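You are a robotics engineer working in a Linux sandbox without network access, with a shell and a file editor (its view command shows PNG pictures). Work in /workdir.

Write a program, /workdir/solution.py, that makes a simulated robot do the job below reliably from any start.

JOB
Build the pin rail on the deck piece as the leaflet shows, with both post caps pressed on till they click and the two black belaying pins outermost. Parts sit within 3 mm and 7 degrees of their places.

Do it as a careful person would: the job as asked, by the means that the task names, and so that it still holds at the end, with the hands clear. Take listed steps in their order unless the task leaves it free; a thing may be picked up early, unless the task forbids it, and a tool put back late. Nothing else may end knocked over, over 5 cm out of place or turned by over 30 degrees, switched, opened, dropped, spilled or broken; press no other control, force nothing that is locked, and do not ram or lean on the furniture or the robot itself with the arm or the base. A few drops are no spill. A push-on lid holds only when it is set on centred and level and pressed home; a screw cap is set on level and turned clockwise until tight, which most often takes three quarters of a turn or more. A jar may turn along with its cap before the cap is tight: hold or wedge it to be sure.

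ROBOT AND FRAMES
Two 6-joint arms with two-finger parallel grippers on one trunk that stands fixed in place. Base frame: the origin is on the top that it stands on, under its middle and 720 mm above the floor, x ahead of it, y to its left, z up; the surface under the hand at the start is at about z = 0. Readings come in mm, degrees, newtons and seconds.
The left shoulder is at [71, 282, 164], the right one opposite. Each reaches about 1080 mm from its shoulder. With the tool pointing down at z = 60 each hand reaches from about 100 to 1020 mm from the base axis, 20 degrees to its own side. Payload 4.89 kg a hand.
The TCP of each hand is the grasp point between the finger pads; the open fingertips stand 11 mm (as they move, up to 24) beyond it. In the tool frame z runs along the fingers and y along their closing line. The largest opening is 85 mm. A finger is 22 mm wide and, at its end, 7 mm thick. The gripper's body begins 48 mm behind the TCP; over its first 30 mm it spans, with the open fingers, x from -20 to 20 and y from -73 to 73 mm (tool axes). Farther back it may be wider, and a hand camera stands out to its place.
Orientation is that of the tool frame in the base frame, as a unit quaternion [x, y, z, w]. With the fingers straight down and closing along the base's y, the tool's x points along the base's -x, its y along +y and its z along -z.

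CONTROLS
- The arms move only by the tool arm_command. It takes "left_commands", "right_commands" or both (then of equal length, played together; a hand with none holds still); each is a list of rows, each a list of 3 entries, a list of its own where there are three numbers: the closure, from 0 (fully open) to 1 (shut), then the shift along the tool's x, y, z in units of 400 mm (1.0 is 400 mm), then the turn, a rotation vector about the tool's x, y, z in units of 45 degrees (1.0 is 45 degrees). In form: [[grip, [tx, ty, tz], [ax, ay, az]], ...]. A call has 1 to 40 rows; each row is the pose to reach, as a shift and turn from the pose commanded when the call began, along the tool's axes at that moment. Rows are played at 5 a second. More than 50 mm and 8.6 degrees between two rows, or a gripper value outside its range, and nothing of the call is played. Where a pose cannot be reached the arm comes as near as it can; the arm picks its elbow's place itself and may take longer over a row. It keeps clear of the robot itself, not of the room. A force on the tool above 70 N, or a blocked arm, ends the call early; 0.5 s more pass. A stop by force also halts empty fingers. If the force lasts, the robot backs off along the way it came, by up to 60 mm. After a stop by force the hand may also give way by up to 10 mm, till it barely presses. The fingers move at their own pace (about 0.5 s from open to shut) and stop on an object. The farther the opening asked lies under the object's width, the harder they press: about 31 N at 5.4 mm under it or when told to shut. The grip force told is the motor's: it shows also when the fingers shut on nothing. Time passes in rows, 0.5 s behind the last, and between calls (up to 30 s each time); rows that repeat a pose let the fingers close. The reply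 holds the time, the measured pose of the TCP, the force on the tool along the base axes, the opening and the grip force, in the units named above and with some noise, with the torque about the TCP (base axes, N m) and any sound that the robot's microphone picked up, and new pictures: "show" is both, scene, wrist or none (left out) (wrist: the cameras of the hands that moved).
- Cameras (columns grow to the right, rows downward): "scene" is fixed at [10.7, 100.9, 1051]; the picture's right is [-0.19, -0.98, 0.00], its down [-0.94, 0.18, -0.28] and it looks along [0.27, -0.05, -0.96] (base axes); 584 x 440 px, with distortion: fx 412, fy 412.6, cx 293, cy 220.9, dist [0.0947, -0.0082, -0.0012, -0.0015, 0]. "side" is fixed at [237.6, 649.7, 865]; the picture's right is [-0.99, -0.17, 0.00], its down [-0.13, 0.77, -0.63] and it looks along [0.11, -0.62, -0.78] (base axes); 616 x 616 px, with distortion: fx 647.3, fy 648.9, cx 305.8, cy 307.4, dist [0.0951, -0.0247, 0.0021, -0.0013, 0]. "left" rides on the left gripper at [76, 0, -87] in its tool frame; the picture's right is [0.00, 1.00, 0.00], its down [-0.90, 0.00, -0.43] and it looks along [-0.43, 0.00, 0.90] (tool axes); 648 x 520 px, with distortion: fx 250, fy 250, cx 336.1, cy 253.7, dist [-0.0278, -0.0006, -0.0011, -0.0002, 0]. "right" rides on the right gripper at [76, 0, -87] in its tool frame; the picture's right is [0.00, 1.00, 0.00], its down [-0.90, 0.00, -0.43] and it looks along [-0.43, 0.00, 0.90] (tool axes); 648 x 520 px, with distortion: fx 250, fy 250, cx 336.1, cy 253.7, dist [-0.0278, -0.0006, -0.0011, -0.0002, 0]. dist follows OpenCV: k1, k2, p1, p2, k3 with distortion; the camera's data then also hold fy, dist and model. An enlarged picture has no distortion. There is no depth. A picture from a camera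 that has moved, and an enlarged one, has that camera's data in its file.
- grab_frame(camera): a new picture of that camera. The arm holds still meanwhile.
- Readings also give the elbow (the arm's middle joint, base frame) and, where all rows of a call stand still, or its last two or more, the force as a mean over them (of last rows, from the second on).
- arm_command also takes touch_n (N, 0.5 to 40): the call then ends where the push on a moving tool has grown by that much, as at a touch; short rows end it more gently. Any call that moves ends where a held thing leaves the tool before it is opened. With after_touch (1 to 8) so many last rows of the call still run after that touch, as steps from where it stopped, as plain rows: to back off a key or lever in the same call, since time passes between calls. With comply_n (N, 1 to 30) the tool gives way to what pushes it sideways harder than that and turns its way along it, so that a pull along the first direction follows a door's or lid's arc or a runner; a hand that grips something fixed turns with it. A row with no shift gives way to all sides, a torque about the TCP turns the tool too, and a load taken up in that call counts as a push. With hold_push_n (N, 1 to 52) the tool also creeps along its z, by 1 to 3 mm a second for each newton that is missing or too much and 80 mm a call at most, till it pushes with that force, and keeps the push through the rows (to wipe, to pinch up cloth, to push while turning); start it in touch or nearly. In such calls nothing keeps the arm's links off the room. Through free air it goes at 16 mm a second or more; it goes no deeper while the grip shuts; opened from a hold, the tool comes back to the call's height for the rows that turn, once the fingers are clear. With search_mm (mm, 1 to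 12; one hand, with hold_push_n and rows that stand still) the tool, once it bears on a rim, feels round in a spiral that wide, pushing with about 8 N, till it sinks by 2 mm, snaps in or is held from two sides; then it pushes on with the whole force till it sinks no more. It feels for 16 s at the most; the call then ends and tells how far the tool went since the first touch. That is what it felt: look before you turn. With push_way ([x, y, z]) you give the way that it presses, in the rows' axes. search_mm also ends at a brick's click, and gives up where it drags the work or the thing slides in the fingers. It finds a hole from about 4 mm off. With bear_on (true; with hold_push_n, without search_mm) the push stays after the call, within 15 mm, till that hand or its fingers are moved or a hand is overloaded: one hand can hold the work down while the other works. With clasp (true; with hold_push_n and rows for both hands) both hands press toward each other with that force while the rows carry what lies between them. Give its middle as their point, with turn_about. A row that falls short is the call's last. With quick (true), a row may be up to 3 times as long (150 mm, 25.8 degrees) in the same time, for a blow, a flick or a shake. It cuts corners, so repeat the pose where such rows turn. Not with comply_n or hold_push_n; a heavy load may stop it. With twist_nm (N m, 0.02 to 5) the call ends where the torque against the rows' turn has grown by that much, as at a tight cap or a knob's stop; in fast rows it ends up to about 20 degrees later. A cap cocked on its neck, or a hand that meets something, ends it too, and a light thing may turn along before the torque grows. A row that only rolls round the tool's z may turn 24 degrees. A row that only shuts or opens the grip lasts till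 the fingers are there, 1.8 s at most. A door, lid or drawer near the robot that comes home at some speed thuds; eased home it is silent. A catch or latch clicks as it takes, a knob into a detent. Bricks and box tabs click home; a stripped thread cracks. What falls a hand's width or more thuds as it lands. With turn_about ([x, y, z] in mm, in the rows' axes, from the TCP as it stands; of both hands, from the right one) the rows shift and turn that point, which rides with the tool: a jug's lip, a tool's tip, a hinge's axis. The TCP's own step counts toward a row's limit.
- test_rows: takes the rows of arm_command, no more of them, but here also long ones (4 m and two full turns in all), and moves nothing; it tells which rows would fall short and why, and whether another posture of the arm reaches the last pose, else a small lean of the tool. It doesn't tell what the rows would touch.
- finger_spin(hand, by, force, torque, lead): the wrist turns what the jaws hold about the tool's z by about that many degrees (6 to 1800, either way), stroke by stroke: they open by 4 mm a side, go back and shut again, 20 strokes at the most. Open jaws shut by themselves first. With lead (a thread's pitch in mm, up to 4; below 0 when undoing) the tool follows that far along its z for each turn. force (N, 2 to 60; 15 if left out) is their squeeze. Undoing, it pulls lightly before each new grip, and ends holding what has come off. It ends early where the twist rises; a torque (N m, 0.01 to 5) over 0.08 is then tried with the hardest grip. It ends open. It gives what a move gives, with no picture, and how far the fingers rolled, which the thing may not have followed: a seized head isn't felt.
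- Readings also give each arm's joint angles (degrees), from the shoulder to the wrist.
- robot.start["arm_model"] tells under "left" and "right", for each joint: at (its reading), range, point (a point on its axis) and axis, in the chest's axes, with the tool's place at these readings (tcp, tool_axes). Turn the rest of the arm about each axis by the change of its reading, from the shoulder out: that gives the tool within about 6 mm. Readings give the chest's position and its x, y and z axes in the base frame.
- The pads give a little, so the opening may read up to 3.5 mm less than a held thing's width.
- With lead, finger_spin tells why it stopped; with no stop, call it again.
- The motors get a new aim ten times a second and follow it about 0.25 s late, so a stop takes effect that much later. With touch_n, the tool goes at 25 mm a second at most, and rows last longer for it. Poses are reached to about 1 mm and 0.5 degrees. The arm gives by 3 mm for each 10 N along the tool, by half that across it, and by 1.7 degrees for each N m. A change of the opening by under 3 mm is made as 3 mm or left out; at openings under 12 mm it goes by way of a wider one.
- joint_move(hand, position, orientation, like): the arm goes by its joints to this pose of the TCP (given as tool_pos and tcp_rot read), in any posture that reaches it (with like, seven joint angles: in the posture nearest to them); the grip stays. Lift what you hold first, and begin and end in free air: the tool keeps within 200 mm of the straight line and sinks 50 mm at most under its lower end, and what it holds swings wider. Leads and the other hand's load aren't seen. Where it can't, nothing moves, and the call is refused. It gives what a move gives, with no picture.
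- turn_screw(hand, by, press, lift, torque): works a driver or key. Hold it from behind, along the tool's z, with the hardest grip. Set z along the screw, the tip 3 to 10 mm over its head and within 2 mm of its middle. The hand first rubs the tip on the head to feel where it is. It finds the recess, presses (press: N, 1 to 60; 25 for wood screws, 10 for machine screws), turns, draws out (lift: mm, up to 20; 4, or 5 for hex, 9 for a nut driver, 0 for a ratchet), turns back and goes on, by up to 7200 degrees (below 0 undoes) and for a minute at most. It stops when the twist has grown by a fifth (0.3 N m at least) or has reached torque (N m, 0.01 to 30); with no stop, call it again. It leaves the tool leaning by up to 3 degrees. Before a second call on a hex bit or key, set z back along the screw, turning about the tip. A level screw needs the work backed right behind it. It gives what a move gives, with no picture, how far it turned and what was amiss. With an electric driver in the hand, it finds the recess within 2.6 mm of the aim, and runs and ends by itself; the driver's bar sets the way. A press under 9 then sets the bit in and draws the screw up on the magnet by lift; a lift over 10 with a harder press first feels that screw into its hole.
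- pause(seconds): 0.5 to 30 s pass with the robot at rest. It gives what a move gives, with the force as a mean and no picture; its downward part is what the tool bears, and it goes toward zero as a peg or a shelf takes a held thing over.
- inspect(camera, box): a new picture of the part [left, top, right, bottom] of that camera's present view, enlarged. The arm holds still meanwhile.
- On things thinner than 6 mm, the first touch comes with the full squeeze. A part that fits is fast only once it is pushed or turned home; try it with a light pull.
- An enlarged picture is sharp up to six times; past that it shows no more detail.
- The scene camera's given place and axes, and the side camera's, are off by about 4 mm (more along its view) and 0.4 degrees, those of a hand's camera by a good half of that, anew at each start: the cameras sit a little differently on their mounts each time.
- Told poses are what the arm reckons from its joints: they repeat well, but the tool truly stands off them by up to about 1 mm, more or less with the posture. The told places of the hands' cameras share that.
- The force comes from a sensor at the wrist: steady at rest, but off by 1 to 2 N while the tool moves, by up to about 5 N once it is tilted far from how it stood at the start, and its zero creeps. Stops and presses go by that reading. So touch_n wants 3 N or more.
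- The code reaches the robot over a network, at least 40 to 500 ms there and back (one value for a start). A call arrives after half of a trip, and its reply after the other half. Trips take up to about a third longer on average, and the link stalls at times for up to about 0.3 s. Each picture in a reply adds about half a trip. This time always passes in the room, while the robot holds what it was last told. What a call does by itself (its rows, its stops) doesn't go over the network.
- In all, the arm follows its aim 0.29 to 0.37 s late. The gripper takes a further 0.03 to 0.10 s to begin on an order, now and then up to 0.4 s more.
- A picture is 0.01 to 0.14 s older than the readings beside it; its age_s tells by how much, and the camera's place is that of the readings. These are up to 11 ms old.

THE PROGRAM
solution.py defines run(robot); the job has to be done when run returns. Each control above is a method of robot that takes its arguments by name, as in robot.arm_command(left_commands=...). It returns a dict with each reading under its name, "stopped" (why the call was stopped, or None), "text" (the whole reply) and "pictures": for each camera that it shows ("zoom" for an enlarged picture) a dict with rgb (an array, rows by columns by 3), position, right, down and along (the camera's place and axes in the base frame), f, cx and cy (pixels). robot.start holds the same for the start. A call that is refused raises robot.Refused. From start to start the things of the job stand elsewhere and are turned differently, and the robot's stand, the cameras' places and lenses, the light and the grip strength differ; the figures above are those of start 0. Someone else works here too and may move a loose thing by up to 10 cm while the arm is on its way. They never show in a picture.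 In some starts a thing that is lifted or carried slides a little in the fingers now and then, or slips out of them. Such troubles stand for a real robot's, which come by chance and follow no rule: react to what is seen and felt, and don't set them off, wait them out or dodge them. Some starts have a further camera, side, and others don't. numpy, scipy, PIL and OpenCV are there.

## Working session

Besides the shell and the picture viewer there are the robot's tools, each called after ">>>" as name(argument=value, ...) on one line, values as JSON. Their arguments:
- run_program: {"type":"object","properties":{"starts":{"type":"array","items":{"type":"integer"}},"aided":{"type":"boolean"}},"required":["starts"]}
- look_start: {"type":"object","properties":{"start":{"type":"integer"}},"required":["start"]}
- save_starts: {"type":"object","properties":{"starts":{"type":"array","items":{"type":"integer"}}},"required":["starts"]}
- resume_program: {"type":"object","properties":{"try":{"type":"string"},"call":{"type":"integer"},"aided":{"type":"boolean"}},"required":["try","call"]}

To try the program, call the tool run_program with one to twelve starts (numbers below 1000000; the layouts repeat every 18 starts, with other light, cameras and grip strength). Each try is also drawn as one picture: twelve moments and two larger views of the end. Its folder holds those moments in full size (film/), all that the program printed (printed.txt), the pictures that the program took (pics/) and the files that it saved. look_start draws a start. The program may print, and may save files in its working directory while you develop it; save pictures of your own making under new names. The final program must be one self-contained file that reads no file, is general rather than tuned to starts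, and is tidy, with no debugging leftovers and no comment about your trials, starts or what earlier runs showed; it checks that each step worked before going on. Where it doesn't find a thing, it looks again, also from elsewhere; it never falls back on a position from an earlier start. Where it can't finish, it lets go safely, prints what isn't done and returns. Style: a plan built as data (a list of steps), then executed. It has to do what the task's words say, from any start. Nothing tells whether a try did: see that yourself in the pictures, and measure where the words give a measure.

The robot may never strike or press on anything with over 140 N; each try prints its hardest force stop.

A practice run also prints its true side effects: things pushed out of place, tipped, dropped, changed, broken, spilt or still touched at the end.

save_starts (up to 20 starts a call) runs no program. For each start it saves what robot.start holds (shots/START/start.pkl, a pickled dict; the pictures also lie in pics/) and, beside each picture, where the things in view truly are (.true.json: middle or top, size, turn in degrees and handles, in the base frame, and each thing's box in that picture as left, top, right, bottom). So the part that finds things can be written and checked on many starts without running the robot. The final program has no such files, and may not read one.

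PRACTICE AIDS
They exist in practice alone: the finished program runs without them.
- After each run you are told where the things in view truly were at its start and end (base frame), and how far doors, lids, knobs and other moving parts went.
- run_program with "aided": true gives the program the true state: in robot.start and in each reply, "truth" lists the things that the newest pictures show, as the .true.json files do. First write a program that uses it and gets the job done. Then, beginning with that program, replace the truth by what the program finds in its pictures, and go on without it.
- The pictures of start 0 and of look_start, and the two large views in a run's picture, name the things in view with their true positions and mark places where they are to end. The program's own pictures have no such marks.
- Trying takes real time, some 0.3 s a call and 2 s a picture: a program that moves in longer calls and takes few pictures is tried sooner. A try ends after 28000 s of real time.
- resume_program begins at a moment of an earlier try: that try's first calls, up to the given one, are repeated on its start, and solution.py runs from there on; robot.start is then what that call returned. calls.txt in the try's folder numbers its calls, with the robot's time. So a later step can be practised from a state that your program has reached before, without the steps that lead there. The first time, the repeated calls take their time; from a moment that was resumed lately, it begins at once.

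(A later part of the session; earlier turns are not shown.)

```bash
cd /workdir; cat src/d_arm.py src/e_bench.py
```

```text
# ---------------------------------------------------------------- the arms


class Trouble(Exception):
    """A move or a check did not go as planned."""


def line(start, goal, pace=40.0):
    """The poses of the rows that lead straight to a goal, at most pace mm apart."""
    way, twist = goal[:3, 3] - start[:3, 3], turn_of(inv(start) @ goal)
    count = int(max(norm(way), norm(twist) / 0.15) / pace) + 1
    return [shift(*way * share) @ start @ turn(*twist * share)
            for share in np.arange(1, count + 1) / count]


class Arm:
    """An arm with its hand and its camera, and what it holds."""

    def __init__(self, robot, name):
        self.robot, self.name = robot, name
        self.read(robot.start)
        self.opening = OPEN
        self.load = self.hold = self.origin = None
        self.clicks = 0
        model = robot.start["arm_model"][name]
        chest = shift(*robot.start["chest position"])
        chest[:3, :3] = np.transpose(robot.start["chest axes"])
        self.pivots = carry(chest, model["point"])
        self.axes = unit(np.array(model["axis"])) @ chest[:3, :3].T
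        self.limits = np.transpose(model["range"])
        self.first_joints, self.first_pose = np.array(model["at"]), self.pose
        self.frame = robot.start["pictures"][name]
        self.camera = inv(self.pose) @ camera_pose(self.frame)
        self.mount, self.palette = np.eye(4), None

    def call(self, control, **arguments):
        try:
            return control(**arguments)
        except self.robot.Refused as refusal:
            raise Trouble(f"the robot refused: {refusal}") from refusal

    def read(self, reply):
        self.pose = shift(*reply[f"{self.name}_tool_pos"])
        self.pose[:3, :3] = Rotation.from_quat(reply[f"{self.name}_tcp_rot"]).as_matrix()
        self.gap = reply[f"{self.name}_finger_gap"]
        self.joints = np.array(reply[f"{self.name}_joint angles"])

    def forward(self, joints):
        """The tool's pose, and a point and the axis of each joint."""
        pose, pivots, axes = np.eye(4), [], []
        for pivot, axis, change in zip(self.pivots, self.axes, joints - self.first_joints):
            pivots.append(carry(pose, pivot))
            axes.append(pose[:3, :3] @ axis)
            pose = pose @ shift(*pivot) @ turn(*axis * change) @ shift(*-pivot)
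        return pose @ self.first_pose, np.array(pivots), np.array(axes)

    def solve(self, pose):
        """The joint angles that reach a pose with the elbow up, or None."""
        joints = self.first_joints.copy()
        for _ in range(30):
            tool, pivots, axes = self.forward(joints)
            error = np.r_[(pose[:3, 3] - tool[:3, 3]) / 8, turn_of(pose @ inv(tool))]
            if norm(error) < 0.01:
                joints[6] = (joints[6] + 180) % 360 - 180
                inside = (joints >= 0.98 * self.limits[0]) & (joints <= 0.98 * self.limits[1])
                return joints if inside.all() and joints[3] > 20 and 25 < joints[5] < 155 else None
            rates = np.hstack([np.radians(np.cross(axes, tool[:3, 3] - pivots)) / 8, axes])
            step = rates @ np.linalg.solve(rates.T @ rates + 1e-3 * np.eye(6), error)
            joints += step * min(1, 25 / abs(step[:6]).max())
        return None

    def bones(self, joints):
        """The corners of the line along the links, from the foot to the flange."""
        tool, pivots, _ = self.forward(joints)
        across = unit(pivots[1] - pivots[0])
        elbow = pivots[3] + across * dot(pivots[1] - pivots[3], across)
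        return np.array([pivots[0] * (1, 1, 0), *pivots[:2], elbow, *pivots[3:],
                         carry(tool, (0, 0, -190))])

    def links(self, joints):
        """The middles of balls that cover the links; the first eight stay over the foot."""
        bones = self.bones(joints)
        return np.concatenate(np.linspace(bones[:-1], bones[1:], 8, axis=1))

    def bodies(self):
        """The links and the hand as things that block a camera's sight."""
        bones = self.bones(self.joints)
        ball = np.vstack([circle(40, z, 6) for z in (-40, 40)] + [circle(58, 0, 6)])
        links = Solid([swept(ball, pair) for pair in zip(bones, bones[1:])], None, 500)
        return [Body([links]), Body(gripper(max(round(self.gap) - 2, 0)), self.pose)]

    def strain(self, pose):
        """How awkward a pose is: leant, turned, or too near or far."""
        return (angle(pose[:3, 2], -UP) / 15 + angle(pose[:3, 1], DOWN[:3, 1]) / 120
                + abs(norm(pose[:2, 3] - self.pivots[0, :2]) - 520) / 300)

    def rows(self, poses):
        steps = [inv(self.pose) @ pose for pose in poses]
        return {f"{self.name}_commands": [
            [1 - self.opening / OPEN, (step[:3, 3] / 400).tolist(), (turn_of(step) / 45).tolist()]
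            for step in steps]}

    def sweep(self, start, goal, pace=40.0):
        """The poses of the rows that turn the joints evenly from one pose to another, or None."""
        ends = self.solve(start), self.solve(goal)
        if ends[0] is None or ends[1] is None:
            return None
        poses = [self.forward(joints)[0] for joints in np.linspace(*ends, 9)]
        longest = max(max(np.divide(apart(a, b), (1, 0.15))) for a, b in zip(poses, poses[1:]))
        return [self.forward(joints)[0] for joints in np.linspace(*ends, int(8 * longest / pace) + 2)]

    def reaches(self, *poses):
        """Whether the robot says that it can come down on these poses in turn."""
        start, goal = (raised(pose, max(0, 220 - pose[2, 3])) for pose in (self.pose, poses[0]))
        way = self.sweep(start, goal, 150.0)
        return bool(way) and "fall short" not in self.call(
            self.robot.test_rows, **self.rows(way + list(poses)))["text"]

    def play(self, poses, **options):
        """Moves through poses; a move that isn't meant to touch anything has to arrive."""
        for first in range(0, len(poses), 26):
            piece = poses[first:first + 26]
            reply = self.call(self.robot.arm_command, **self.rows(piece), **options)
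            self.read(reply)
            self.clicks += "snap" in str(reply.get("heard"))
            if self.load:
                self.load.pose = self.pose @ self.hold
                if self.gap < 2.5 or "left the" in (reply["stopped"] or ""):
                    raise Trouble(f"the {self.load.kind.name} slipped out of the fingers")
            if options and reply["stopped"]:
                return
            if not options and (reply["stopped"] or apart(self.pose, piece[-1])[0] > 25):
                raise Trouble(f"the {self.name} arm did not arrive ({reply['stopped']})")

    def move(self, goal, pace=40.0, **options):
        self.play(line(self.pose, goal, pace) + [goal], **options)

    def settle(self, goal, points):
        """Moves until points that ride with the hand are within 0.3 mm of their goals."""
        points = carry(inv(self.pose), points)
        for _ in range(3):
            self.play(line(self.pose, goal, 10) + [goal] * 3)
            if abs(carry(self.pose, points) - carry(goal, points))[:, :2].max() < 0.3:
                return

    def grip(self, opening):
        self.opening = opening
        self.play([self.pose] * 3)

    def picture(self, points):
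        """An enlarged picture that takes in these points."""
        seen = carry(inv(self.pose @ self.camera @ self.mount), points)
        rays = np.clip(seen / np.maximum(seen[:, 2:], 1), (-2, -2, 1), (2, 2, 1))
        pixels = cv2.projectPoints(rays, np.zeros(3), np.zeros(3), lens_matrix(self.frame),
                                   np.asarray(self.frame.get("dist", np.zeros(5)), float))[0][:, 0]
        size = np.array(self.frame["rgb"].shape[1::-1])
        low, high = np.clip([pixels.min(0), pixels.max(0)], 0, size)
        half = size * np.clip(((high - low) / size).max(), 1 / 6, 0.9) / 2
        middle = np.clip((low + high) / 2, half, size - half)
        window = np.r_[middle - half, middle + half].astype(int).tolist()
        picture = self.call(self.robot.inspect, camera=self.name, box=window)["pictures"]["zoom"]
        self.pose = camera_pose(picture) @ inv(self.camera)
        return picture


# ---------------------------------------------------------------- the bench

BEARINGS = range(0, 360, 45)
# Rounds of looks for missing parts: a spot from the board's middle, and the sides to look from.
SEARCH = [[(-10, y, BEARINGS) for y in (-140, 140)],
          [(-10, y, (side,)) for side in (0, 180) for y in (140, -140)],
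          [(x, y, BEARINGS) for x, y in ((60, 400), (-170, 170), (-170, -170), (60, -400))]]


def cheapest_first(options):
    return [option[1:] for option in sorted(options, key=lambda option: option[0])]


class Bench:
    """What is known of the things on the bench, and how the hands get about among them."""

    def __init__(self, robot, kit):
        self.robot, self.kit = robot, kit
        self.arms = [Arm(robot, "left"), Arm(robot, "right")]
        self.board, self.deck, self.leaflet = Body(BOARD), Body(DECK), Body(LEAFLET)
        self.fixtures = [self.board, self.deck, self.leaflet, Body(TRUNK)]
        self.room, self.parts = [], []

    # Getting about

    def clear(self, arm, pose, gap, margin, part=None):
        """Whether the hand and the arm fit at a pose, leaving aside the part that it handles."""
        things = [thing for thing in self.room + self.fixtures + self.parts if thing is not part]
        for solid, more in zip(gripper(gap), (0, 1.5)):
            body = Body([solid], pose)
            if any(body.meets(thing, margin + more + 4 * (thing is self.leaflet)) for thing in things):
                return False
        joints = arm.solve(pose)
        if joints is None:
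            return False
        balls = arm.links(joints)[8:]
        return all(thing.distance(balls, LINK_RADIUS).min() >= LINK_RADIUS for thing in things)

    def passable(self, arm, pose, margin):
        """Whether the hand and its load can pass through a pose."""
        if not arm.load:
            return self.clear(arm, pose, arm.opening, margin)
        load = arm.load.at(pose @ arm.hold)
        others = [thing for thing in self.room + self.fixtures + self.parts if thing is not arm.load]
        if not self.clear(arm, pose, load.kind.width, margin, arm.load):
            return False
        balls = np.vstack([each.links(arm.solve(pose) if each is arm else each.joints)
                           for each in self.arms])
        return (load.distance(balls, LINK_RADIUS).min() >= LINK_RADIUS
                and not any(load.meets(thing, margin) for thing in others))

    def route(self, arm, goal):
        """The rows' poses that go up, across and down to a goal."""
        corners = Body(gripper(0)).corners
        if arm.load:
            corners = np.vstack([corners, carry(arm.hold, arm.load.corners)])
        for level in (160, 220, 285, 110, 70):
            start, end = (raised(pose, max(0, level - carry(pose, corners)[:, 2].min()))
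                          for pose in (arm.pose, goal))
            up, across, down = line(arm.pose, start, 30), arm.sweep(start, end), line(end, goal, 30)
            if (across and all(self.passable(arm, pose, 0) for pose in up[1:] + down)
                    and all(self.passable(arm, pose, 8) for pose in across[1:-1])):
                return up + across + [end] + down + [goal]
        raise Trouble(f"the {arm.name} hand finds no free way")

    def park(self, arm):
        x = min(self.leaflet.pose[0, 3] - 20, 540)
        goal = shift(x, 470 if arm.name == "left" else -305, 370) @ DOWN
        if apart(arm.pose, goal)[0] > 15:
            arm.play(self.route(arm, goal))

    def take_turn(self, arm):
        """One arm works at a time, while the other waits aside."""
        for other in self.arms:
            if other is not arm:
                self.park(other)
        return arm

    def travel(self, arm, goal, opening):
        self.arm = self.take_turn(arm)
        if arm.palette is None:
            self.calibrate(arm)
        arm.opening = opening
        arm.play(self.route(arm, goal))

    def effort(self, arm, pose):
        return arm.strain(pose) + 1.5 * (arm is not self.arm)

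    # Looking

    def look(self, arm, points):
        picture = arm.picture(points)
        hands = [body for each in self.arms for body in each.bodies()]
        return View(picture, arm.mount, arm.palette, self.fixtures + self.parts + hands)

    def vantage(self, spot, distance, bearings, arms):
        """An arm, a pose from which its camera sees a spot, and the bearing of its sight."""
        probes = spot + np.vstack([circle(radius, 5, 8) for radius in (8, 25)])
        gaze = carry(turn(y=-8), UP)
        options = []
        for tilt, bearing in product((16, 32), bearings):
            sight = carry(turn(z=bearing) @ turn(y=-tilt), -UP)
            eye = spot - distance * sight
            hidden = np.any([thing.hides(eye, probes) for thing in self.fixtures + self.parts], 0)
            for arm, yaw in product(arms, BEARINGS):
                pose = turn(z=yaw) @ DOWN
                pose = swing(carry(pose, gaze), sight) @ pose
                pose = shift(*eye - carry(pose, arm.camera[:3, 3])) @ pose
                options.append((self.effort(arm, pose) + 6 * hidden.mean(), arm, pose, bearing, eye))
        for arm, pose, bearing, eye in cheapest_first(options):
            if self.clear(arm, pose, OPEN, 10):
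                balls, ray = arm.links(arm.solve(pose)), np.linspace(eye, spot, 12)
                unblocked = norm(balls[:, None] - ray, axis=2).min() > LINK_RADIUS + 15
                if unblocked and self.take_turn(arm).reaches(pose):
                    return arm, pose, bearing
        raise Trouble("no hand can look there")

    def view_of(self, spot, radius, bearings=BEARINGS):
        """Takes a hand to where it sees round a spot; returns the view and its bearing."""
        arm, pose, bearing = self.vantage(spot, max(260, 1.9 * radius), bearings, self.arms)
        self.travel(arm, pose, OPEN)
        return self.look(arm, spot + circle(radius, 0)), bearing

    def find_fixtures(self, picture):
        """Finds the board, the deck and the leaflet roughly, in a fixed camera's picture."""
        view = View(picture)
        rough, results = find_board(view), []
        for yaw in (0, 180):
            self.board.pose = rough @ turn(z=yaw)
            self.deck.pose = self.board.pose @ DECK_ON_BOARD
            view.read_palette(self.deck)
            both = [self.board, self.deck]
            free = dict.fromkeys(both, Freedom(rough, 10, 10, 0.1, 0.1, 0.1, 3))
            results.append((fit([(view, body) for body in both], free, (15, 10, 5, 2)), self.board.pose))
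        sureness, self.board.pose = max(results, key=lambda result: result[0])
        self.deck.pose = self.board.pose @ DECK_ON_BOARD
        contrast, self.leaflet.pose = find_leaflet(view, self.board)
        return sureness > 0.65 and contrast > 0.07

    def begin(self):
        """Finds the fixtures, drawing the hands back if they are in the way, and then the parts."""
        reach = np.vstack([arm.links(arm.joints) for arm in self.arms])
        cameras = [name for name in ("scene", "side") if name in self.robot.start["pictures"]]
        for attempt, camera in enumerate(cameras * 3):
            if self.find_fixtures(self.robot.grab_frame(camera=camera)["pictures"][camera]):
                break
            for arm, y in zip(self.arms, (400, -310)):
                arm.move(raised(arm.pose, 370 - arm.pose[2, 3]))
                arm.move(shift(460 - 10 * attempt, y, 370) @ DOWN)
        else:
            raise Trouble("the board and the leaflet are not to be seen")
        self.room = room(max(self.leaflet.extent[:, 0].max(), reach[:, 0].max() + 75),
                         min(RIGHT_WALL, reach[:, 1].min() - LINK_RADIUS - 10))
        self.calibrate(self.take_turn(self.arm))
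        self.survey()

    def calibrate(self, arm):
        """Finds the deck, and from it and the open fingers how a camera sits on its hand."""
        arm.opening = OPEN
        bearings = list(BEARINGS)
        for _ in range(3):
            _, pose, bearing = self.vantage(self.deck.centre, 300, bearings, [arm])
            bearings.remove(bearing)
            arm.play(self.route(arm, pose) + [pose] * 2)
            far = self.look(arm, carry(self.deck.pose, box((-100, 100), (-160, 160), (0,))))
            near = self.look(arm, carry(arm.pose, box((-18, 18), (-52, 52), (-24, 18))))
            near.palette, near.blockers = far.read_palette(self.deck), []
            fingers = Body(pads(arm.gap), arm.pose)
            together = [self.board, self.deck, self.leaflet]
            free = dict.fromkeys(together, Freedom(self.deck.pose, 15, 15, 0.01, 0.001, 0.001, 2))
            fit([(far, self.deck)], free, (25, 15, 8, 4))
            free.update(dict.fromkeys((far, near), Freedom(near.pose, 3, 3, 3, 0.25, 0.25, 0.25)))
            if fit([(far, self.deck), (near, fingers)], free, (6,) + WIDE) > 0.75:
                arm.mount, arm.palette = inv(arm.pose @ arm.camera) @ near.pose, far.palette
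                return
        raise Trouble(f"the {arm.name} camera does not make out the deck and its own fingers")

    def missing(self):
        """The kinds of which fewer parts are known than the kit has."""
        kinds = {kind.name: kind for kind in self.kit}.values()
        return [kind for kind in kinds if sum(part.kind is kind for part in self.parts)
                < sum(each is kind for each in self.kit)]

    def add(self, part, views):
        """Takes note of a part, unless it is one that is known already."""
        if part and all(norm(part.centre - other.centre) > 8 for other in self.parts):
            self.parts.append(part)
            for view in views:
                view.blockers.append(part)

    def check_holders(self, views):
        for view, kind in product(views, self.missing()):
            for x, y in kind.holders:
                part = Body(kind.solids, self.board.pose @ shift(x, y), kind)
                freedom = Freedom(part.pose, 1.5, 1.5, 0.3, 0.5, 0.5, 0.5)
                if filled([view], part) > 0.5 and match([view], part, freedom, FINE) > 0.7:
                    self.add(part, views)

    def examine(self, kind, spot):
        """Looks at a spot from two sides; returns the part of this kind that is there, or None."""
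        radius = 1.15 * Body(kind.solids).radius + 45
        first, bearing = self.view_of(spot, radius)
        if not any(blobs(first, kind, spot[2])):
            return None
        with suppress(Trouble):
            second, _ = self.view_of(spot, radius, [bearing + more for more in (135, 180, 225)])
            return locate([first, second], kind, spot)
        second, _ = self.view_of(spot, radius, [bearing - 90, bearing + 90])
        return locate([first, second], kind, spot)

    def survey(self):
        """Looks for the missing parts, in ever wider rounds."""
        for stations in SEARCH:
            if not self.missing():
                return
            views = []
            for x, y, bearings in stations:
                with suppress(Trouble):
                    views.append(self.view_of(self.board.pose[:3, 3] + (x, y, 0), 200, bearings)[0])
            self.check_holders(views)
            for kind in self.missing():
                tried = []
                while any(each is kind for each in self.missing()) and len(tried) < 4:
                    fresh = [blob for view in views for blob in blobs(view, kind)
                             if blob.likeness > 0.15 and blob.spot[0] > 0 and abs(blob.spot[1]) < 560
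                             and all(norm(blob.spot - spot) > 30 for spot in tried)]
                    if not fresh:
                        break
                    tried.append(max(fresh, key=lambda blob: blob.likeness).spot)
                    with suppress(Trouble):
                        self.add(self.examine(kind, tried[-1]), views)
```

```bash
cd /workdir; cat src/f_job.py; cat debug.py; cat build.sh; cat dev.py
```

```text
# ---------------------------------------------------------------- building

HOVER = 20
Step = namedtuple("Step", "stage name action kind seat")


def misfit(part, seat):
    """How far a part's ends are from their places in a seat: sideways, and upward."""
    ends = box((0,), (0,), (part.corners[:, 2].min(), part.corners[:, 2].max()))
    errors = min((carry(part.pose, ends) - carry(seat @ turn(x=end), ends)
                  for end in part.kind.ends), key=norm)
    return norm(errors[:, :2], axis=1).max(), errors[:, 2].max()


def backed(pose, distance):
    """A tool pose drawn back upward, in the plane of its finger plates."""
    return shift(*distance * unit(UP - pose[2, 1] * pose[:3, 1])) @ pose


def grips(kind, spin, lean, downhill):
    """The ways to hold a part from one direction, the firmest first, as poses of the tool on it."""
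    spots = [(0, depth) for depth in (kind.depth, kind.depth / 2 + 1, 3)]
    spots += [(5, 7), (7, 3.5), (1.5, 3), (-1.5, 3), (0, 1), (0, -1)]
    for (across, depth), height in product(spots, kind.grips):
        if depth >= 3 or kind is RAIL:
            yield (turn(z=spin) @ shift(z=height) @ turn(y=180 + lean)
                   @ shift(-across * downhill, 0, depth - fingertip(kind.width)))


class Builder:
    """Carries out the steps of the plan on a bench."""

    def __init__(self, bench):
        self.bench = bench
        self.done = {}
        self.failures = []

    def loose_parts(self, kind):
        return [part for part in self.bench.parts
                if part.kind is kind and part not in self.done.values()]

    def lose(self, part, why):
        self.bench.parts.remove(part)
        return Trouble(f"the {part.kind.name} {why}")

    # Choosing how

    def setbacks(self, pose):
        """How often the hand has already failed at much the same pose."""
        return sum(max(apart(pose, other)) < 20 for other in self.failures)

    def seatings(self, arm, part, grip, step):
        """The turns of a part in its seat that leave room for the hand, each with its drop."""
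        kind, seat = part.kind, self.bench.deck.pose @ step.seat
        options = []
        for end, spin, drop in product(kind.ends, kind.spins, (0, kind.slack)):
            twist = turn(x=end) @ turn(z=spin)
            pose = raised(seat @ twist @ grip, drop)
            if angle(pose[:3, 2], -UP) < 68:
                options.append((arm.strain(pose) + 2 * bool(drop), twist, drop, pose))
        for twist, drop, pose in cheapest_first(options):
            above = raised(pose, kind.entry + HOVER - drop)
            if all(self.bench.clear(arm, at, gap, 0.5, part) for at, gap in (
                    (pose, kind.width + 9), (pose, kind.width), (above, kind.width + 9))):
                yield twist, drop, (above, pose)

    def opening_for(self, arm, part, pose):
        """An opening with which the hand can come down on a part and shut, or None."""
        width = part.kind.width
        if self.bench.clear(arm, pose, width, 0.7, part):
            for opening in (width + 20, width + 12, width + 7):
                if all(self.bench.clear(arm, backed(pose, back), opening, 0.7, part)
                       for back in (0, 15, 35, 60)):
                    return opening
        return None

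    def choose_grip(self, step):
        """An arm, a part, a grip and an opening that serve both for picking up and for seating."""
        kind, options = step.kind, []
        seats = [step.seat @ turn(x=end) @ turn(z=spin) for end in kind.ends for spin in (0, 180)]
        for part, spin, lean in product(self.loose_parts(kind), kind.spins, range(-165, 180, 15)):
            way = turn(z=spin) @ turn(y=180 + lean)
            pose = part.pose @ way
            tilt = min(angle((seat @ way)[:3, 2], -UP) for seat in seats)
            if max(tilt, angle(pose[:3, 2], -UP)) < 66:
                options += [(self.bench.effort(arm, pose) + tilt / 12 + (tilt / 45) ** 2
                             + 2 * self.setbacks(pose), arm, part, spin, lean, pose)
                            for arm in self.bench.arms]
        for arm, part, spin, lean, way in cheapest_first(options):
            for grip in grips(kind, spin, lean, -np.sign(way[2, 0])):
                pose = part.pose @ grip
                opening = self.opening_for(arm, part, pose)
                seatings = list(islice(self.seatings(arm, part, grip, step), 3)) if opening else []
                if seatings:
                    if (self.bench.take_turn(arm).reaches(backed(pose, 60), pose)
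                            and any(arm.reaches(*poses) for _, _, poses in seatings)):
                        self.failures.append(way)
                        return arm, part, grip, opening
                    break
        raise Trouble(f"no {kind.name} lies where a hand can take it")

    # Measuring

    def measure_deck(self, view, around):
        """The deck's pose as a picture has it, from all that stands firmly on it."""
        deck = self.bench.deck
        known = {body: body.pose for body in [deck, *self.done.values()]
                 if body is deck or body.kind.spins is not ROUND}
        freedom = Freedom(shift(*around), 1.5, 1.5, 0.7, 0.15, 0.15, 0.3)
        sureness = fit([(view, body) for body in known], dict.fromkeys(known, freedom))
        seen = deck.pose
        for body, pose in known.items():
            body.pose = pose
        return seen if sureness > FOUND else deck.pose

    def measure_load(self, arm, step):
        """Finds how the part sits in the fingers, and returns the view of it and its seat."""
        part = arm.load
        view = self.bench.look(arm, np.vstack([swept(part.extent, square(8, 0)), self.surroundings(step)]))
        part.pose = arm.pose @ arm.hold
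        if track(view, part, Freedom(arm.pose @ shift(z=12), 3, 0.5, 3, 1, 5, 1)) < FOUND:
            raise Trouble(f"the {part.kind.name} is not to be made out in the fingers")
        arm.hold = inv(arm.pose) @ part.pose
        return view

    def surroundings(self, step):
        """Points round the mouth of a seat, for a picture to take in."""
        radius = 38 if step.kind is POST else 25
        return (self.bench.deck.pose @ step.seat)[:3, 3] + circle(radius, step.kind.entry)

    def shows_seated(self, view, part, step, tolerance):
        seat = self.measure_deck(view, part.centre) @ step.seat
        part.pose = seat
        sureness = match([view], part, Freedom(shift(*part.centre), 0.5, 0.5, 3, 0.7, 0.7, 0.5))
        sideways, upward = misfit(part, seat)
        part.pose = self.bench.deck.pose @ step.seat
        return sureness > FOUND and sideways < 2.5 and upward < tolerance

    def is_seated(self, part, step, view, tolerance=2.0):
        """Whether a part is in its seat; where the view leaves doubt, it is looked at again."""
        for bearings in ((0, 45, 315), (135, 180, 225), None):
            if self.shows_seated(view, part, step, tolerance):
                return True
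            if bearings:
                view, _ = self.bench.view_of(part.centre, part.radius + 25, bearings)
        return False

    # Handling

    def pick(self, arm, part, grip, opening):
        kind, before = part.kind, part.centre
        self.bench.travel(arm, backed(part.pose @ grip, 60), opening)
        view = self.bench.look(arm, swept(part.extent, square(15, 0)))
        if track(view, part, Freedom(shift(*before), 4, 4, 0.7, 0.7, 0.7, 3)) < FOUND:
            raise self.lose(part, "is no longer where it was")
        if norm(part.centre - before) > 6:
            raise self.lose(part, "has been moved")
        pose = part.pose @ grip
        arm.move(backed(pose, 55))
        arm.move(backed(pose, 6), 5, touch_n=5)
        if apart(arm.pose, pose)[0] < 9:
            arm.move(pose, 2, touch_n=4)
        if apart(arm.pose, pose)[0] > 3:
            raise self.lose(part, "could not be reached: the fingers touched something")
        arm.grip(0)
        if not -4 < arm.gap - kind.width < 2.5:
            arm.grip(opening)
            raise self.lose(part, "was not between the fingers")
        hold = inv(arm.pose) @ part.pose
        arm.load, arm.hold, arm.origin = part, shift(y=-(hold @ grip)[1, 3]) @ hold, part.pose
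        arm.move(raised(arm.pose, 40), 10)

    def lower(self, arm, seat, height, feel):
        """Brings the held part down to a height over its seat; feels for the way in if asked."""
        kind = arm.load.kind
        goal = seat @ inv(arm.hold)
        arm.settle(raised(goal, kind.entry + 4), arm.load.extent)
        way = shift(z=goal[2, 3] + height - arm.pose[2, 3])
        arm.move(way @ arm.pose, 2.5, touch_n=kind.push)
        if feel and misfit(arm.load, seat)[1] > kind.slack + 1:
            arm.play([arm.pose] * 3, hold_push_n=10, search_mm=4)

    def insert(self, arm, step):
        """Brings the held part into its seat, measuring both anew before each try."""
        part, kind = arm.load, step.kind
        tries = 0
        for _ in range(9):
            choice = next((each for each in self.seatings(arm, part, inv(arm.hold), step)
                           if arm.reaches(*each[2])), None)
            if choice is None:
                raise Trouble(f"the hand has no room to seat the {kind.name} as it is held")
            twist, drop, (above, _) = choice
            if max(apart(arm.pose, above)) > 15:
                self.bench.travel(arm, above, 0)
            arm.move(above, 10)
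            view = self.measure_load(arm, step)
            seat = self.measure_deck(view, self.surroundings(step).mean(0)) @ step.seat @ twist
            sideways, upward = misfit(part, seat)
            if sideways > 4 or abs(upward - kind.entry - HOVER) > 4:
                continue
            self.lower(arm, seat, drop or -1, feel=tries > 0)
            self.measure_load(arm, step)
            sideways, upward = misfit(part, seat)
            if sideways < 4 and upward < kind.slack + 1:
                return
            tries += 1
            arm.move(raised(arm.pose, kind.entry + HOVER - upward), 10)
        raise Trouble(f"the {kind.name} does not go into its seat")

    def release(self, arm):
        width, arm.load = arm.load.kind.width, None
        arm.grip(width + 9)
        arm.move(backed(arm.pose, 50), 12)

    def free_hand(self):
        """After trouble: a part that is still held goes back where it lay, and the hand rises."""
        arm = self.bench.arm
        part = arm.load
        try:
            arm.move(raised(arm.pose, np.clip(200 - arm.pose[2, 3], 0, 45)), 12)
            if part:
                self.bench.travel(arm, raised(arm.origin @ inv(arm.hold), 45), 0)
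                arm.move(raised(arm.origin @ inv(arm.hold), 40), 10)
                arm.move(raised(arm.pose, -42), 3, touch_n=5)
                self.release(arm)
        finally:
            if part in self.bench.parts and (arm.gap < 2.5 or not arm.load):
                self.bench.parts.remove(part)
                arm.load = None

    # The actions that steps name

    def mount(self, step):
        """Takes a loose part, sets it into its seat and sees that it sits there."""
        self.bench.survey()
        seat = self.bench.deck.pose @ step.seat
        tolerance = 4.0 if step.kind is CAP else 2.0
        for part in self.loose_parts(step.kind):
            if max(np.abs(misfit(part, seat))) < tolerance + 1:
                return part
        arm, part, grip, opening = self.choose_grip(step)
        self.pick(arm, part, grip, opening)
        self.insert(arm, step)
        self.release(arm)
        view = self.bench.look(arm, np.vstack([part.extent, self.surroundings(step)]))
        if not self.is_seated(part, step, view, tolerance):
            raise self.lose(part, "does not sit in its seat")
        return part

    def press(self, step):
        """Presses a cap home with the shut fingertips, harder each time, till it clicks."""
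        bench, arm = self.bench, self.bench.arm
        seat = bench.deck.pose @ step.seat
        cap = min((part for part in self.done.values() if part.kind is CAP),
                  key=lambda part: misfit(part, seat))
        poses = [raised(seat, CAP_HEIGHT + fingertip(0)) @ turn(z=yaw) @ DOWN for yaw in (0, 90, -90)]
        pose = next((pose for pose in poses if bench.clear(arm, pose, 0, 1, cap) and arm.reaches(pose)), None)
        if pose is None:
            raise Trouble("the hand has no room to press the cap")
        bench.travel(arm, raised(pose, 25), 0)
        arm.move(raised(pose, 8), 10)
        arm.move(raised(pose, -2), 2, touch_n=4)
        for force in (30, 42, 52):
            arm.play([arm.pose] * 10, hold_push_n=force)
            if arm.clicks:
                break
        clicked, arm.clicks = arm.clicks, 0
        arm.move(raised(arm.pose, 40), 10)
        arm.opening = 40
        arm.move(raised(pose, 45), 10)
        view = bench.look(arm, np.vstack([cap.extent, self.surroundings(step)]))
        if not self.is_seated(cap, step, view, 2.0 if clicked else 1.0):
            raise Trouble("the cap has not clicked home")
        return cap

    # Carrying out

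    def carry_out(self, step, tries=6):
        for _ in range(tries):
            if step.name in self.done:
                return
            try:
                if self.bench.arm.load:
                    raise Trouble("the hand is not free")
                self.done[step.name] = step.action(self, step)
                self.failures.clear()
                print(f"Done: {step.name}")
            except Trouble as trouble:
                print(f"Trouble with '{step.name}': {trouble}")
                with suppress(Trouble):
                    self.free_hand()

    def review(self, plan):
        """Looks over the whole build; steps whose part is not in its seat are open again."""
        view, _ = self.bench.view_of(self.bench.deck.centre + 80 * UP, 140, (0, 45, 315))
        for step in plan:
            part = self.done.get(step.name)
            if part and not (part in self.bench.parts and self.is_seated(part, step, view)):
                del self.done[step.name]
                self.bench.parts = [other for other in self.bench.parts if other is not part]


def make_plan():
    """The leaflet's stages in their order; each seat is a pose on the top of the deck."""
    sides = list(zip(("right", "left"), MORTISES))
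    plan = [Step(1, f"set the {side} post", Builder.mount, POST, shift(0, y, -15)) for side, y in sides]
    plan.append(Step(2, "lay the rail", Builder.mount, RAIL, shift(z=72) @ turn(z=90) @ turn(y=90)))
    for side, y in sides:
        plan.append(Step(3, f"set the {side} cap", Builder.mount, CAP, shift(0, y, 79)))
        plan.append(Step(3, f"press the {side} cap", Builder.press, CAP, shift(0, y, 79)))
    for number, y in enumerate(PIN_HOLES, 1):
        kind = BLACK_PIN if y in (PIN_HOLES[0], PIN_HOLES[-1]) else WOODEN_PIN
        plan.append(Step(4, f"set a {kind.name} in hole {number}", Builder.mount, kind, shift(0, y, 47)))
    return plan


def run(robot):
    plan = make_plan()
    bench = Bench(robot, [step.kind for step in plan if step.action is Builder.mount])
    builder = Builder(bench)

    def undone():
        return [step for step in plan if step.name not in builder.done]

    try:
        bench.begin()
        for _ in range(2):
            for step in undone():
                if step.stage == undone()[0].stage:
                    builder.carry_out(step)
            builder.review(plan)
            if not undone():
                break
    except Trouble as trouble:
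        print(f"Stopping: {trouble}")
    for arm in bench.arms:
        with suppress(Trouble):
            bench.park(arm)
    print("Not done: " + ", ".join(step.name for step in undone()) if undone() else "The pin rail is built.")


# ======== development only: logging, overlays, replies
import pickle as _pk, time as _time, traceback as _tb, sys as _sys
np.set_printoptions(precision=2, suppress=True, linewidth=200)
_LOG=[]; _REC=[]; _N=[0,0]; _TRUTH=[None]; _CLOCK=[0]; _OUT=['']; _SAMPLES=[]
def _log(*a): _LOG.append(f'[{_N[0]} {_CLOCK[0]:.0f}s] '+' '.join(str(x) for x in a))
def _P(p): return f'{p[:3,3].round(1)} z{p[:3,2].round(2)} x{p[:3,0].round(2)}'
class _Proxy:
    def __init__(s,r): s.r=r; s.start=dict(r.start); s.Refused=r.Refused; _REC.append(s.strip(s.start))
    def strip(s,r):
        r=dict(r)
        if r.get('pictures'): r['pictures']={k:{**p,'rgb':None} for k,p in r['pictures'].items()}
        return r
    def __getattr__(s,n):
        def f(**k):
            try: r=getattr(s.r,n)(**k)
            except s.Refused as e: _N[0]+=1; _REC.append(str(e)); _log('REFUSED',n,e); raise
            _N[0]+=1; _REC.append(s.strip(r)); _CLOCK[0]=r.get('clock',_CLOCK[0])
            if r.get('truth'): _TRUTH[0]=r['truth']
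            if n=='arm_command':
                h='left' if 'left_commands' in k else 'right'
                extra=[l for l in r['text'].splitlines() if not l.startswith(('left_','right_','clock','chest','left joints','right joints','stops so far','hardest'))]
                _log('   cmd',h,len(k[h+'_commands']),{a:b for a,b in k.items() if 'commands' not in a} or '',r[h+'_tool_pos'],'F',r[h+'_force'],'gap',r[h+'_finger_gap'],*extra)
            elif n=='test_rows' and 'every' not in r['text']: _log('   test',r['text'][:170])
            return r
        return f
def _overlay(view,bodies,tag):
    im=np.uint8(255*(np.clip(view.rgb,0,255)/255)**.75)[...,::-1].copy()
    for b in bodies:
        for s in b.solids:
            if not s.colour: continue
            p,o,d=find_edges(view,b,s,0.5)
            if not len(p): continue
            for q,e,t in zip(view.pixels(p),d,2.5*np.hypot(.12,.5*view.grain(p))):
                cv2.circle(im,(int(q[0]*16),int(q[1]*16)),16,(0,255,0) if abs(e)<t else (255,0,255),-1,cv2.LINE_AA,4)
    _N[1]+=1; cv2.putText(im,f'{view.n} {tag}',(5,20),0,.6,(0,255,255),2); cv2.imwrite(f'{_OUT[0]}o{_N[1]:03d}_{view.n}_{tag.split()[0]}.jpg',im)
    _SAMPLES.append((view.n,tag,view.pose,view.palette and tuple(view.palette),[(b.kind.name if b.kind else b.solids[0].colour,b.pose) for b in bodies],view.hand,view.state))
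def _wrap(owner,name,after):
    old=owner[name] if isinstance(owner,dict) else getattr(owner,name)
    def new(*a,**k):
        t=_time.process_time(); r=old(*a,**k); after(r,_time.process_time()-t,*a,**k); return r
    owner.__setitem__(name,new) if isinstance(owner,dict) else setattr(owner,name,new)
_Q=[0,0]
def _true(part):
    c=[np.array(t['centre']) for t in _TRUTH[0] or [] if 'centre' in t]
    return 'err '+str(min((part.centre-x for x in c),key=norm).round(1)) if c else ''
def _look(v,t,b,arm,pts): v.n=_N[0]; v.hand=(arm.pose,arm.gap); v.state=([x.pose for x in b.fixtures],[(p.kind.name,p.pose) for p in b.parts]); b.views=getattr(b,'views',[])[-3:]+[v]
_wrap(Bench,'look',_look)
_wrap(globals(),'fit',lambda r,t,*a:_Q.__setitem__(0,r))
_wrap(globals(),'match',lambda r,t,*a:_Q.__setitem__(1,r))
def _cal(r,t,b,arm):
    _log('calibrated',arm.name,f'{_Q[0]:.2f}',arm.mount[:3,3],turn_of(arm.mount),'deck',b.deck.pose[:3,3],turn_of(b.deck.pose),'leaflet',b.leaflet.pose[:2,3],arm.palette)
    _overlay(b.views[-2],[b.deck],'caldeck'); _overlay(b.views[-1],[Body(pads(arm.gap),arm.pose)],'calpads')
_wrap(Bench,'calibrate',_cal)
def _hold(r,t,b,views):
    _log('holders',[p.kind.name for p in b.parts])
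    for v in views:
        _overlay(v,b.parts,'survey')
        for k in b.missing(): _log('  blobs',v.n,k.name,[(round(float(x.likeness),2),x.spot[:2].round().tolist()) for x in blobs(v,k)])
_wrap(Bench,'check_holders',_hold)
def _loc(r,t,views,kind,near):
    q=match(views,r.at(r.pose),Freedom(r.pose,.1,.1,.1,.1,.1,.1),FINE) if r else 0
    _log('locate',kind.name,near.round(),f'{t:.1f}s',r and f'{r.centre.round(1)} {_P(r.pose)} q {q:.2f} fill {filled(views,r):.2f} {_true(r)}')
    for v in views: _overlay(v,[r] if r else [],f'locate {kind.name} {q:.2f}')
_wrap(globals(),'locate',_loc)
def _trk(r,t,v,b,f):
    _log('track',b.kind.name,f'q {r:.2f} fill {filled([v],b):.2f}',b.centre.round(1),_true(b),'inhand',(inv(v.hand[0])@b.pose)[:3,3],np.degrees((inv(v.hand[0])@b.pose)[:3,2])); _overlay(v,[b],f'track {b.kind.name} {r:.2f}')
_wrap(globals(),'track',_trk)
def _md(r,t,s,v,around):
    C=r@inv(s.bench.deck.pose); _log('deck',f'q {_Q[0]:.2f}',carry(C,around)-around,turn_of(C))
    if _Q[0]<0.8 or 1:
        bs=[b for b in dict.fromkeys([s.bench.deck,*s.done.values()]) if not b.kind or b.kind.spins is not ROUND]; old=[b.pose for b in bs]
        for b in bs: b.pose=C@b.pose
        _overlay(v,bs,f'deck {_Q[0]:.2f}')
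        for b,p in zip(bs,old): b.pose=p
_wrap(Builder,'measure_deck',_md)
def _mf(r,t,part,seat):
    who=_sys._getframe(2).f_code.co_name
    if who in('insert','shows_seated','lower'): _log('misfit',who,part.kind.name,np.round(r,2),f'q {_Q[1]:.2f}')
    if who=='shows_seated': _overlay(_sys._getframe(2).f_locals['view'],[part],f'seated {part.kind.name} {_Q[1]:.2f}')
_wrap(globals(),'misfit',_mf)
_wrap(Builder,'choose_grip',lambda r,t,s,step,*a:_log('GRIP',step.name,f'{t:.1f}s',r[0].name,'tool',_P(r[1].pose@r[2]),'grip',_P(r[2]),r[3]))
_print=print
def print(*a):
    _log('>>>',*a)
    if not str(a[0]).startswith('Done'): _print(*a)
_run=run
def run(robot):
    t=_time.process_time()
    try: _run(_Proxy(robot))
    except BaseException: _log(_tb.format_exc()); _print(_tb.format_exc()[-900:])
    finally:
        _log('cpu',_time.process_time()-t)
        open(_OUT[0]+'log.txt','w').write('\n'.join(_LOG)+'\n'); _pk.dump(_SAMPLES,open(_OUT[0]+'samples.pkl','wb'))
        if not _OUT[0]:
            for r in _REC:
                if isinstance(r,dict):
                    for p in (r.get('pictures') or {}).values(): p['rgb']=None
            _pk.dump(_REC,open('replies.pkl','wb'))
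#!/bin/sh
# ./build.sh        -> final solution.py ; ./build.sh dev [extra.py] -> with logging
cd /workdir
if [ "$1" = dev ]; then cat src/*.py debug.py $2 > solution.py; else cat src/*.py > solution.py; fi
python3 -c "import solution" && wc -l solution.py
import pickle, glob, sys, time
def load_src(names='abc'):
    g={}
    for f in sorted(glob.glob('/workdir/src/*.py')):
        if f.split('/')[-1][0] in names: exec(compile(open(f).read(),f,'exec'),g)
    return g
def overlay(g,view,bodies,reach=0.5):
    import numpy as np, cv2
    im=np.uint8(255*(np.clip(view.rgb,0,255)/255)**.75)[...,::-1].copy()
    for b in bodies:
        for s in b.solids:
            if not s.colour: continue
            p,o,d=g['find_edges'](view,b,s,reach)
            if not len(p): continue
            tol=2.5*np.hypot(.12,.5*view.grain(p))
            for q,e,t in zip(view.pixels(p),d,tol):
                cv2.circle(im,(int(q[0]*16),int(q[1]*16)),14,(0,255,0) if abs(e)<t else (255,0,255),-1,cv2.LINE_AA,4)
    return im
def sheet(ims,out,cols=3):
    import numpy as np, cv2
    h=max(i.shape[0] for i in ims); w=max(i.shape[1] for i in ims)
    W=np.zeros((h*((len(ims)+cols-1)//cols),w*cols,3),np.uint8)
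    for k,i in enumerate(ims): W[h*(k//cols):h*(k//cols)+i.shape[0],w*(k%cols):w*(k%cols)+i.shape[1]]=i
    if W.shape[1]>1950: W=cv2.resize(W,None,fx=1950/W.shape[1],fy=1950/W.shape[1],interpolation=cv2.INTER_AREA)
    cv2.imwrite(out,W)
```

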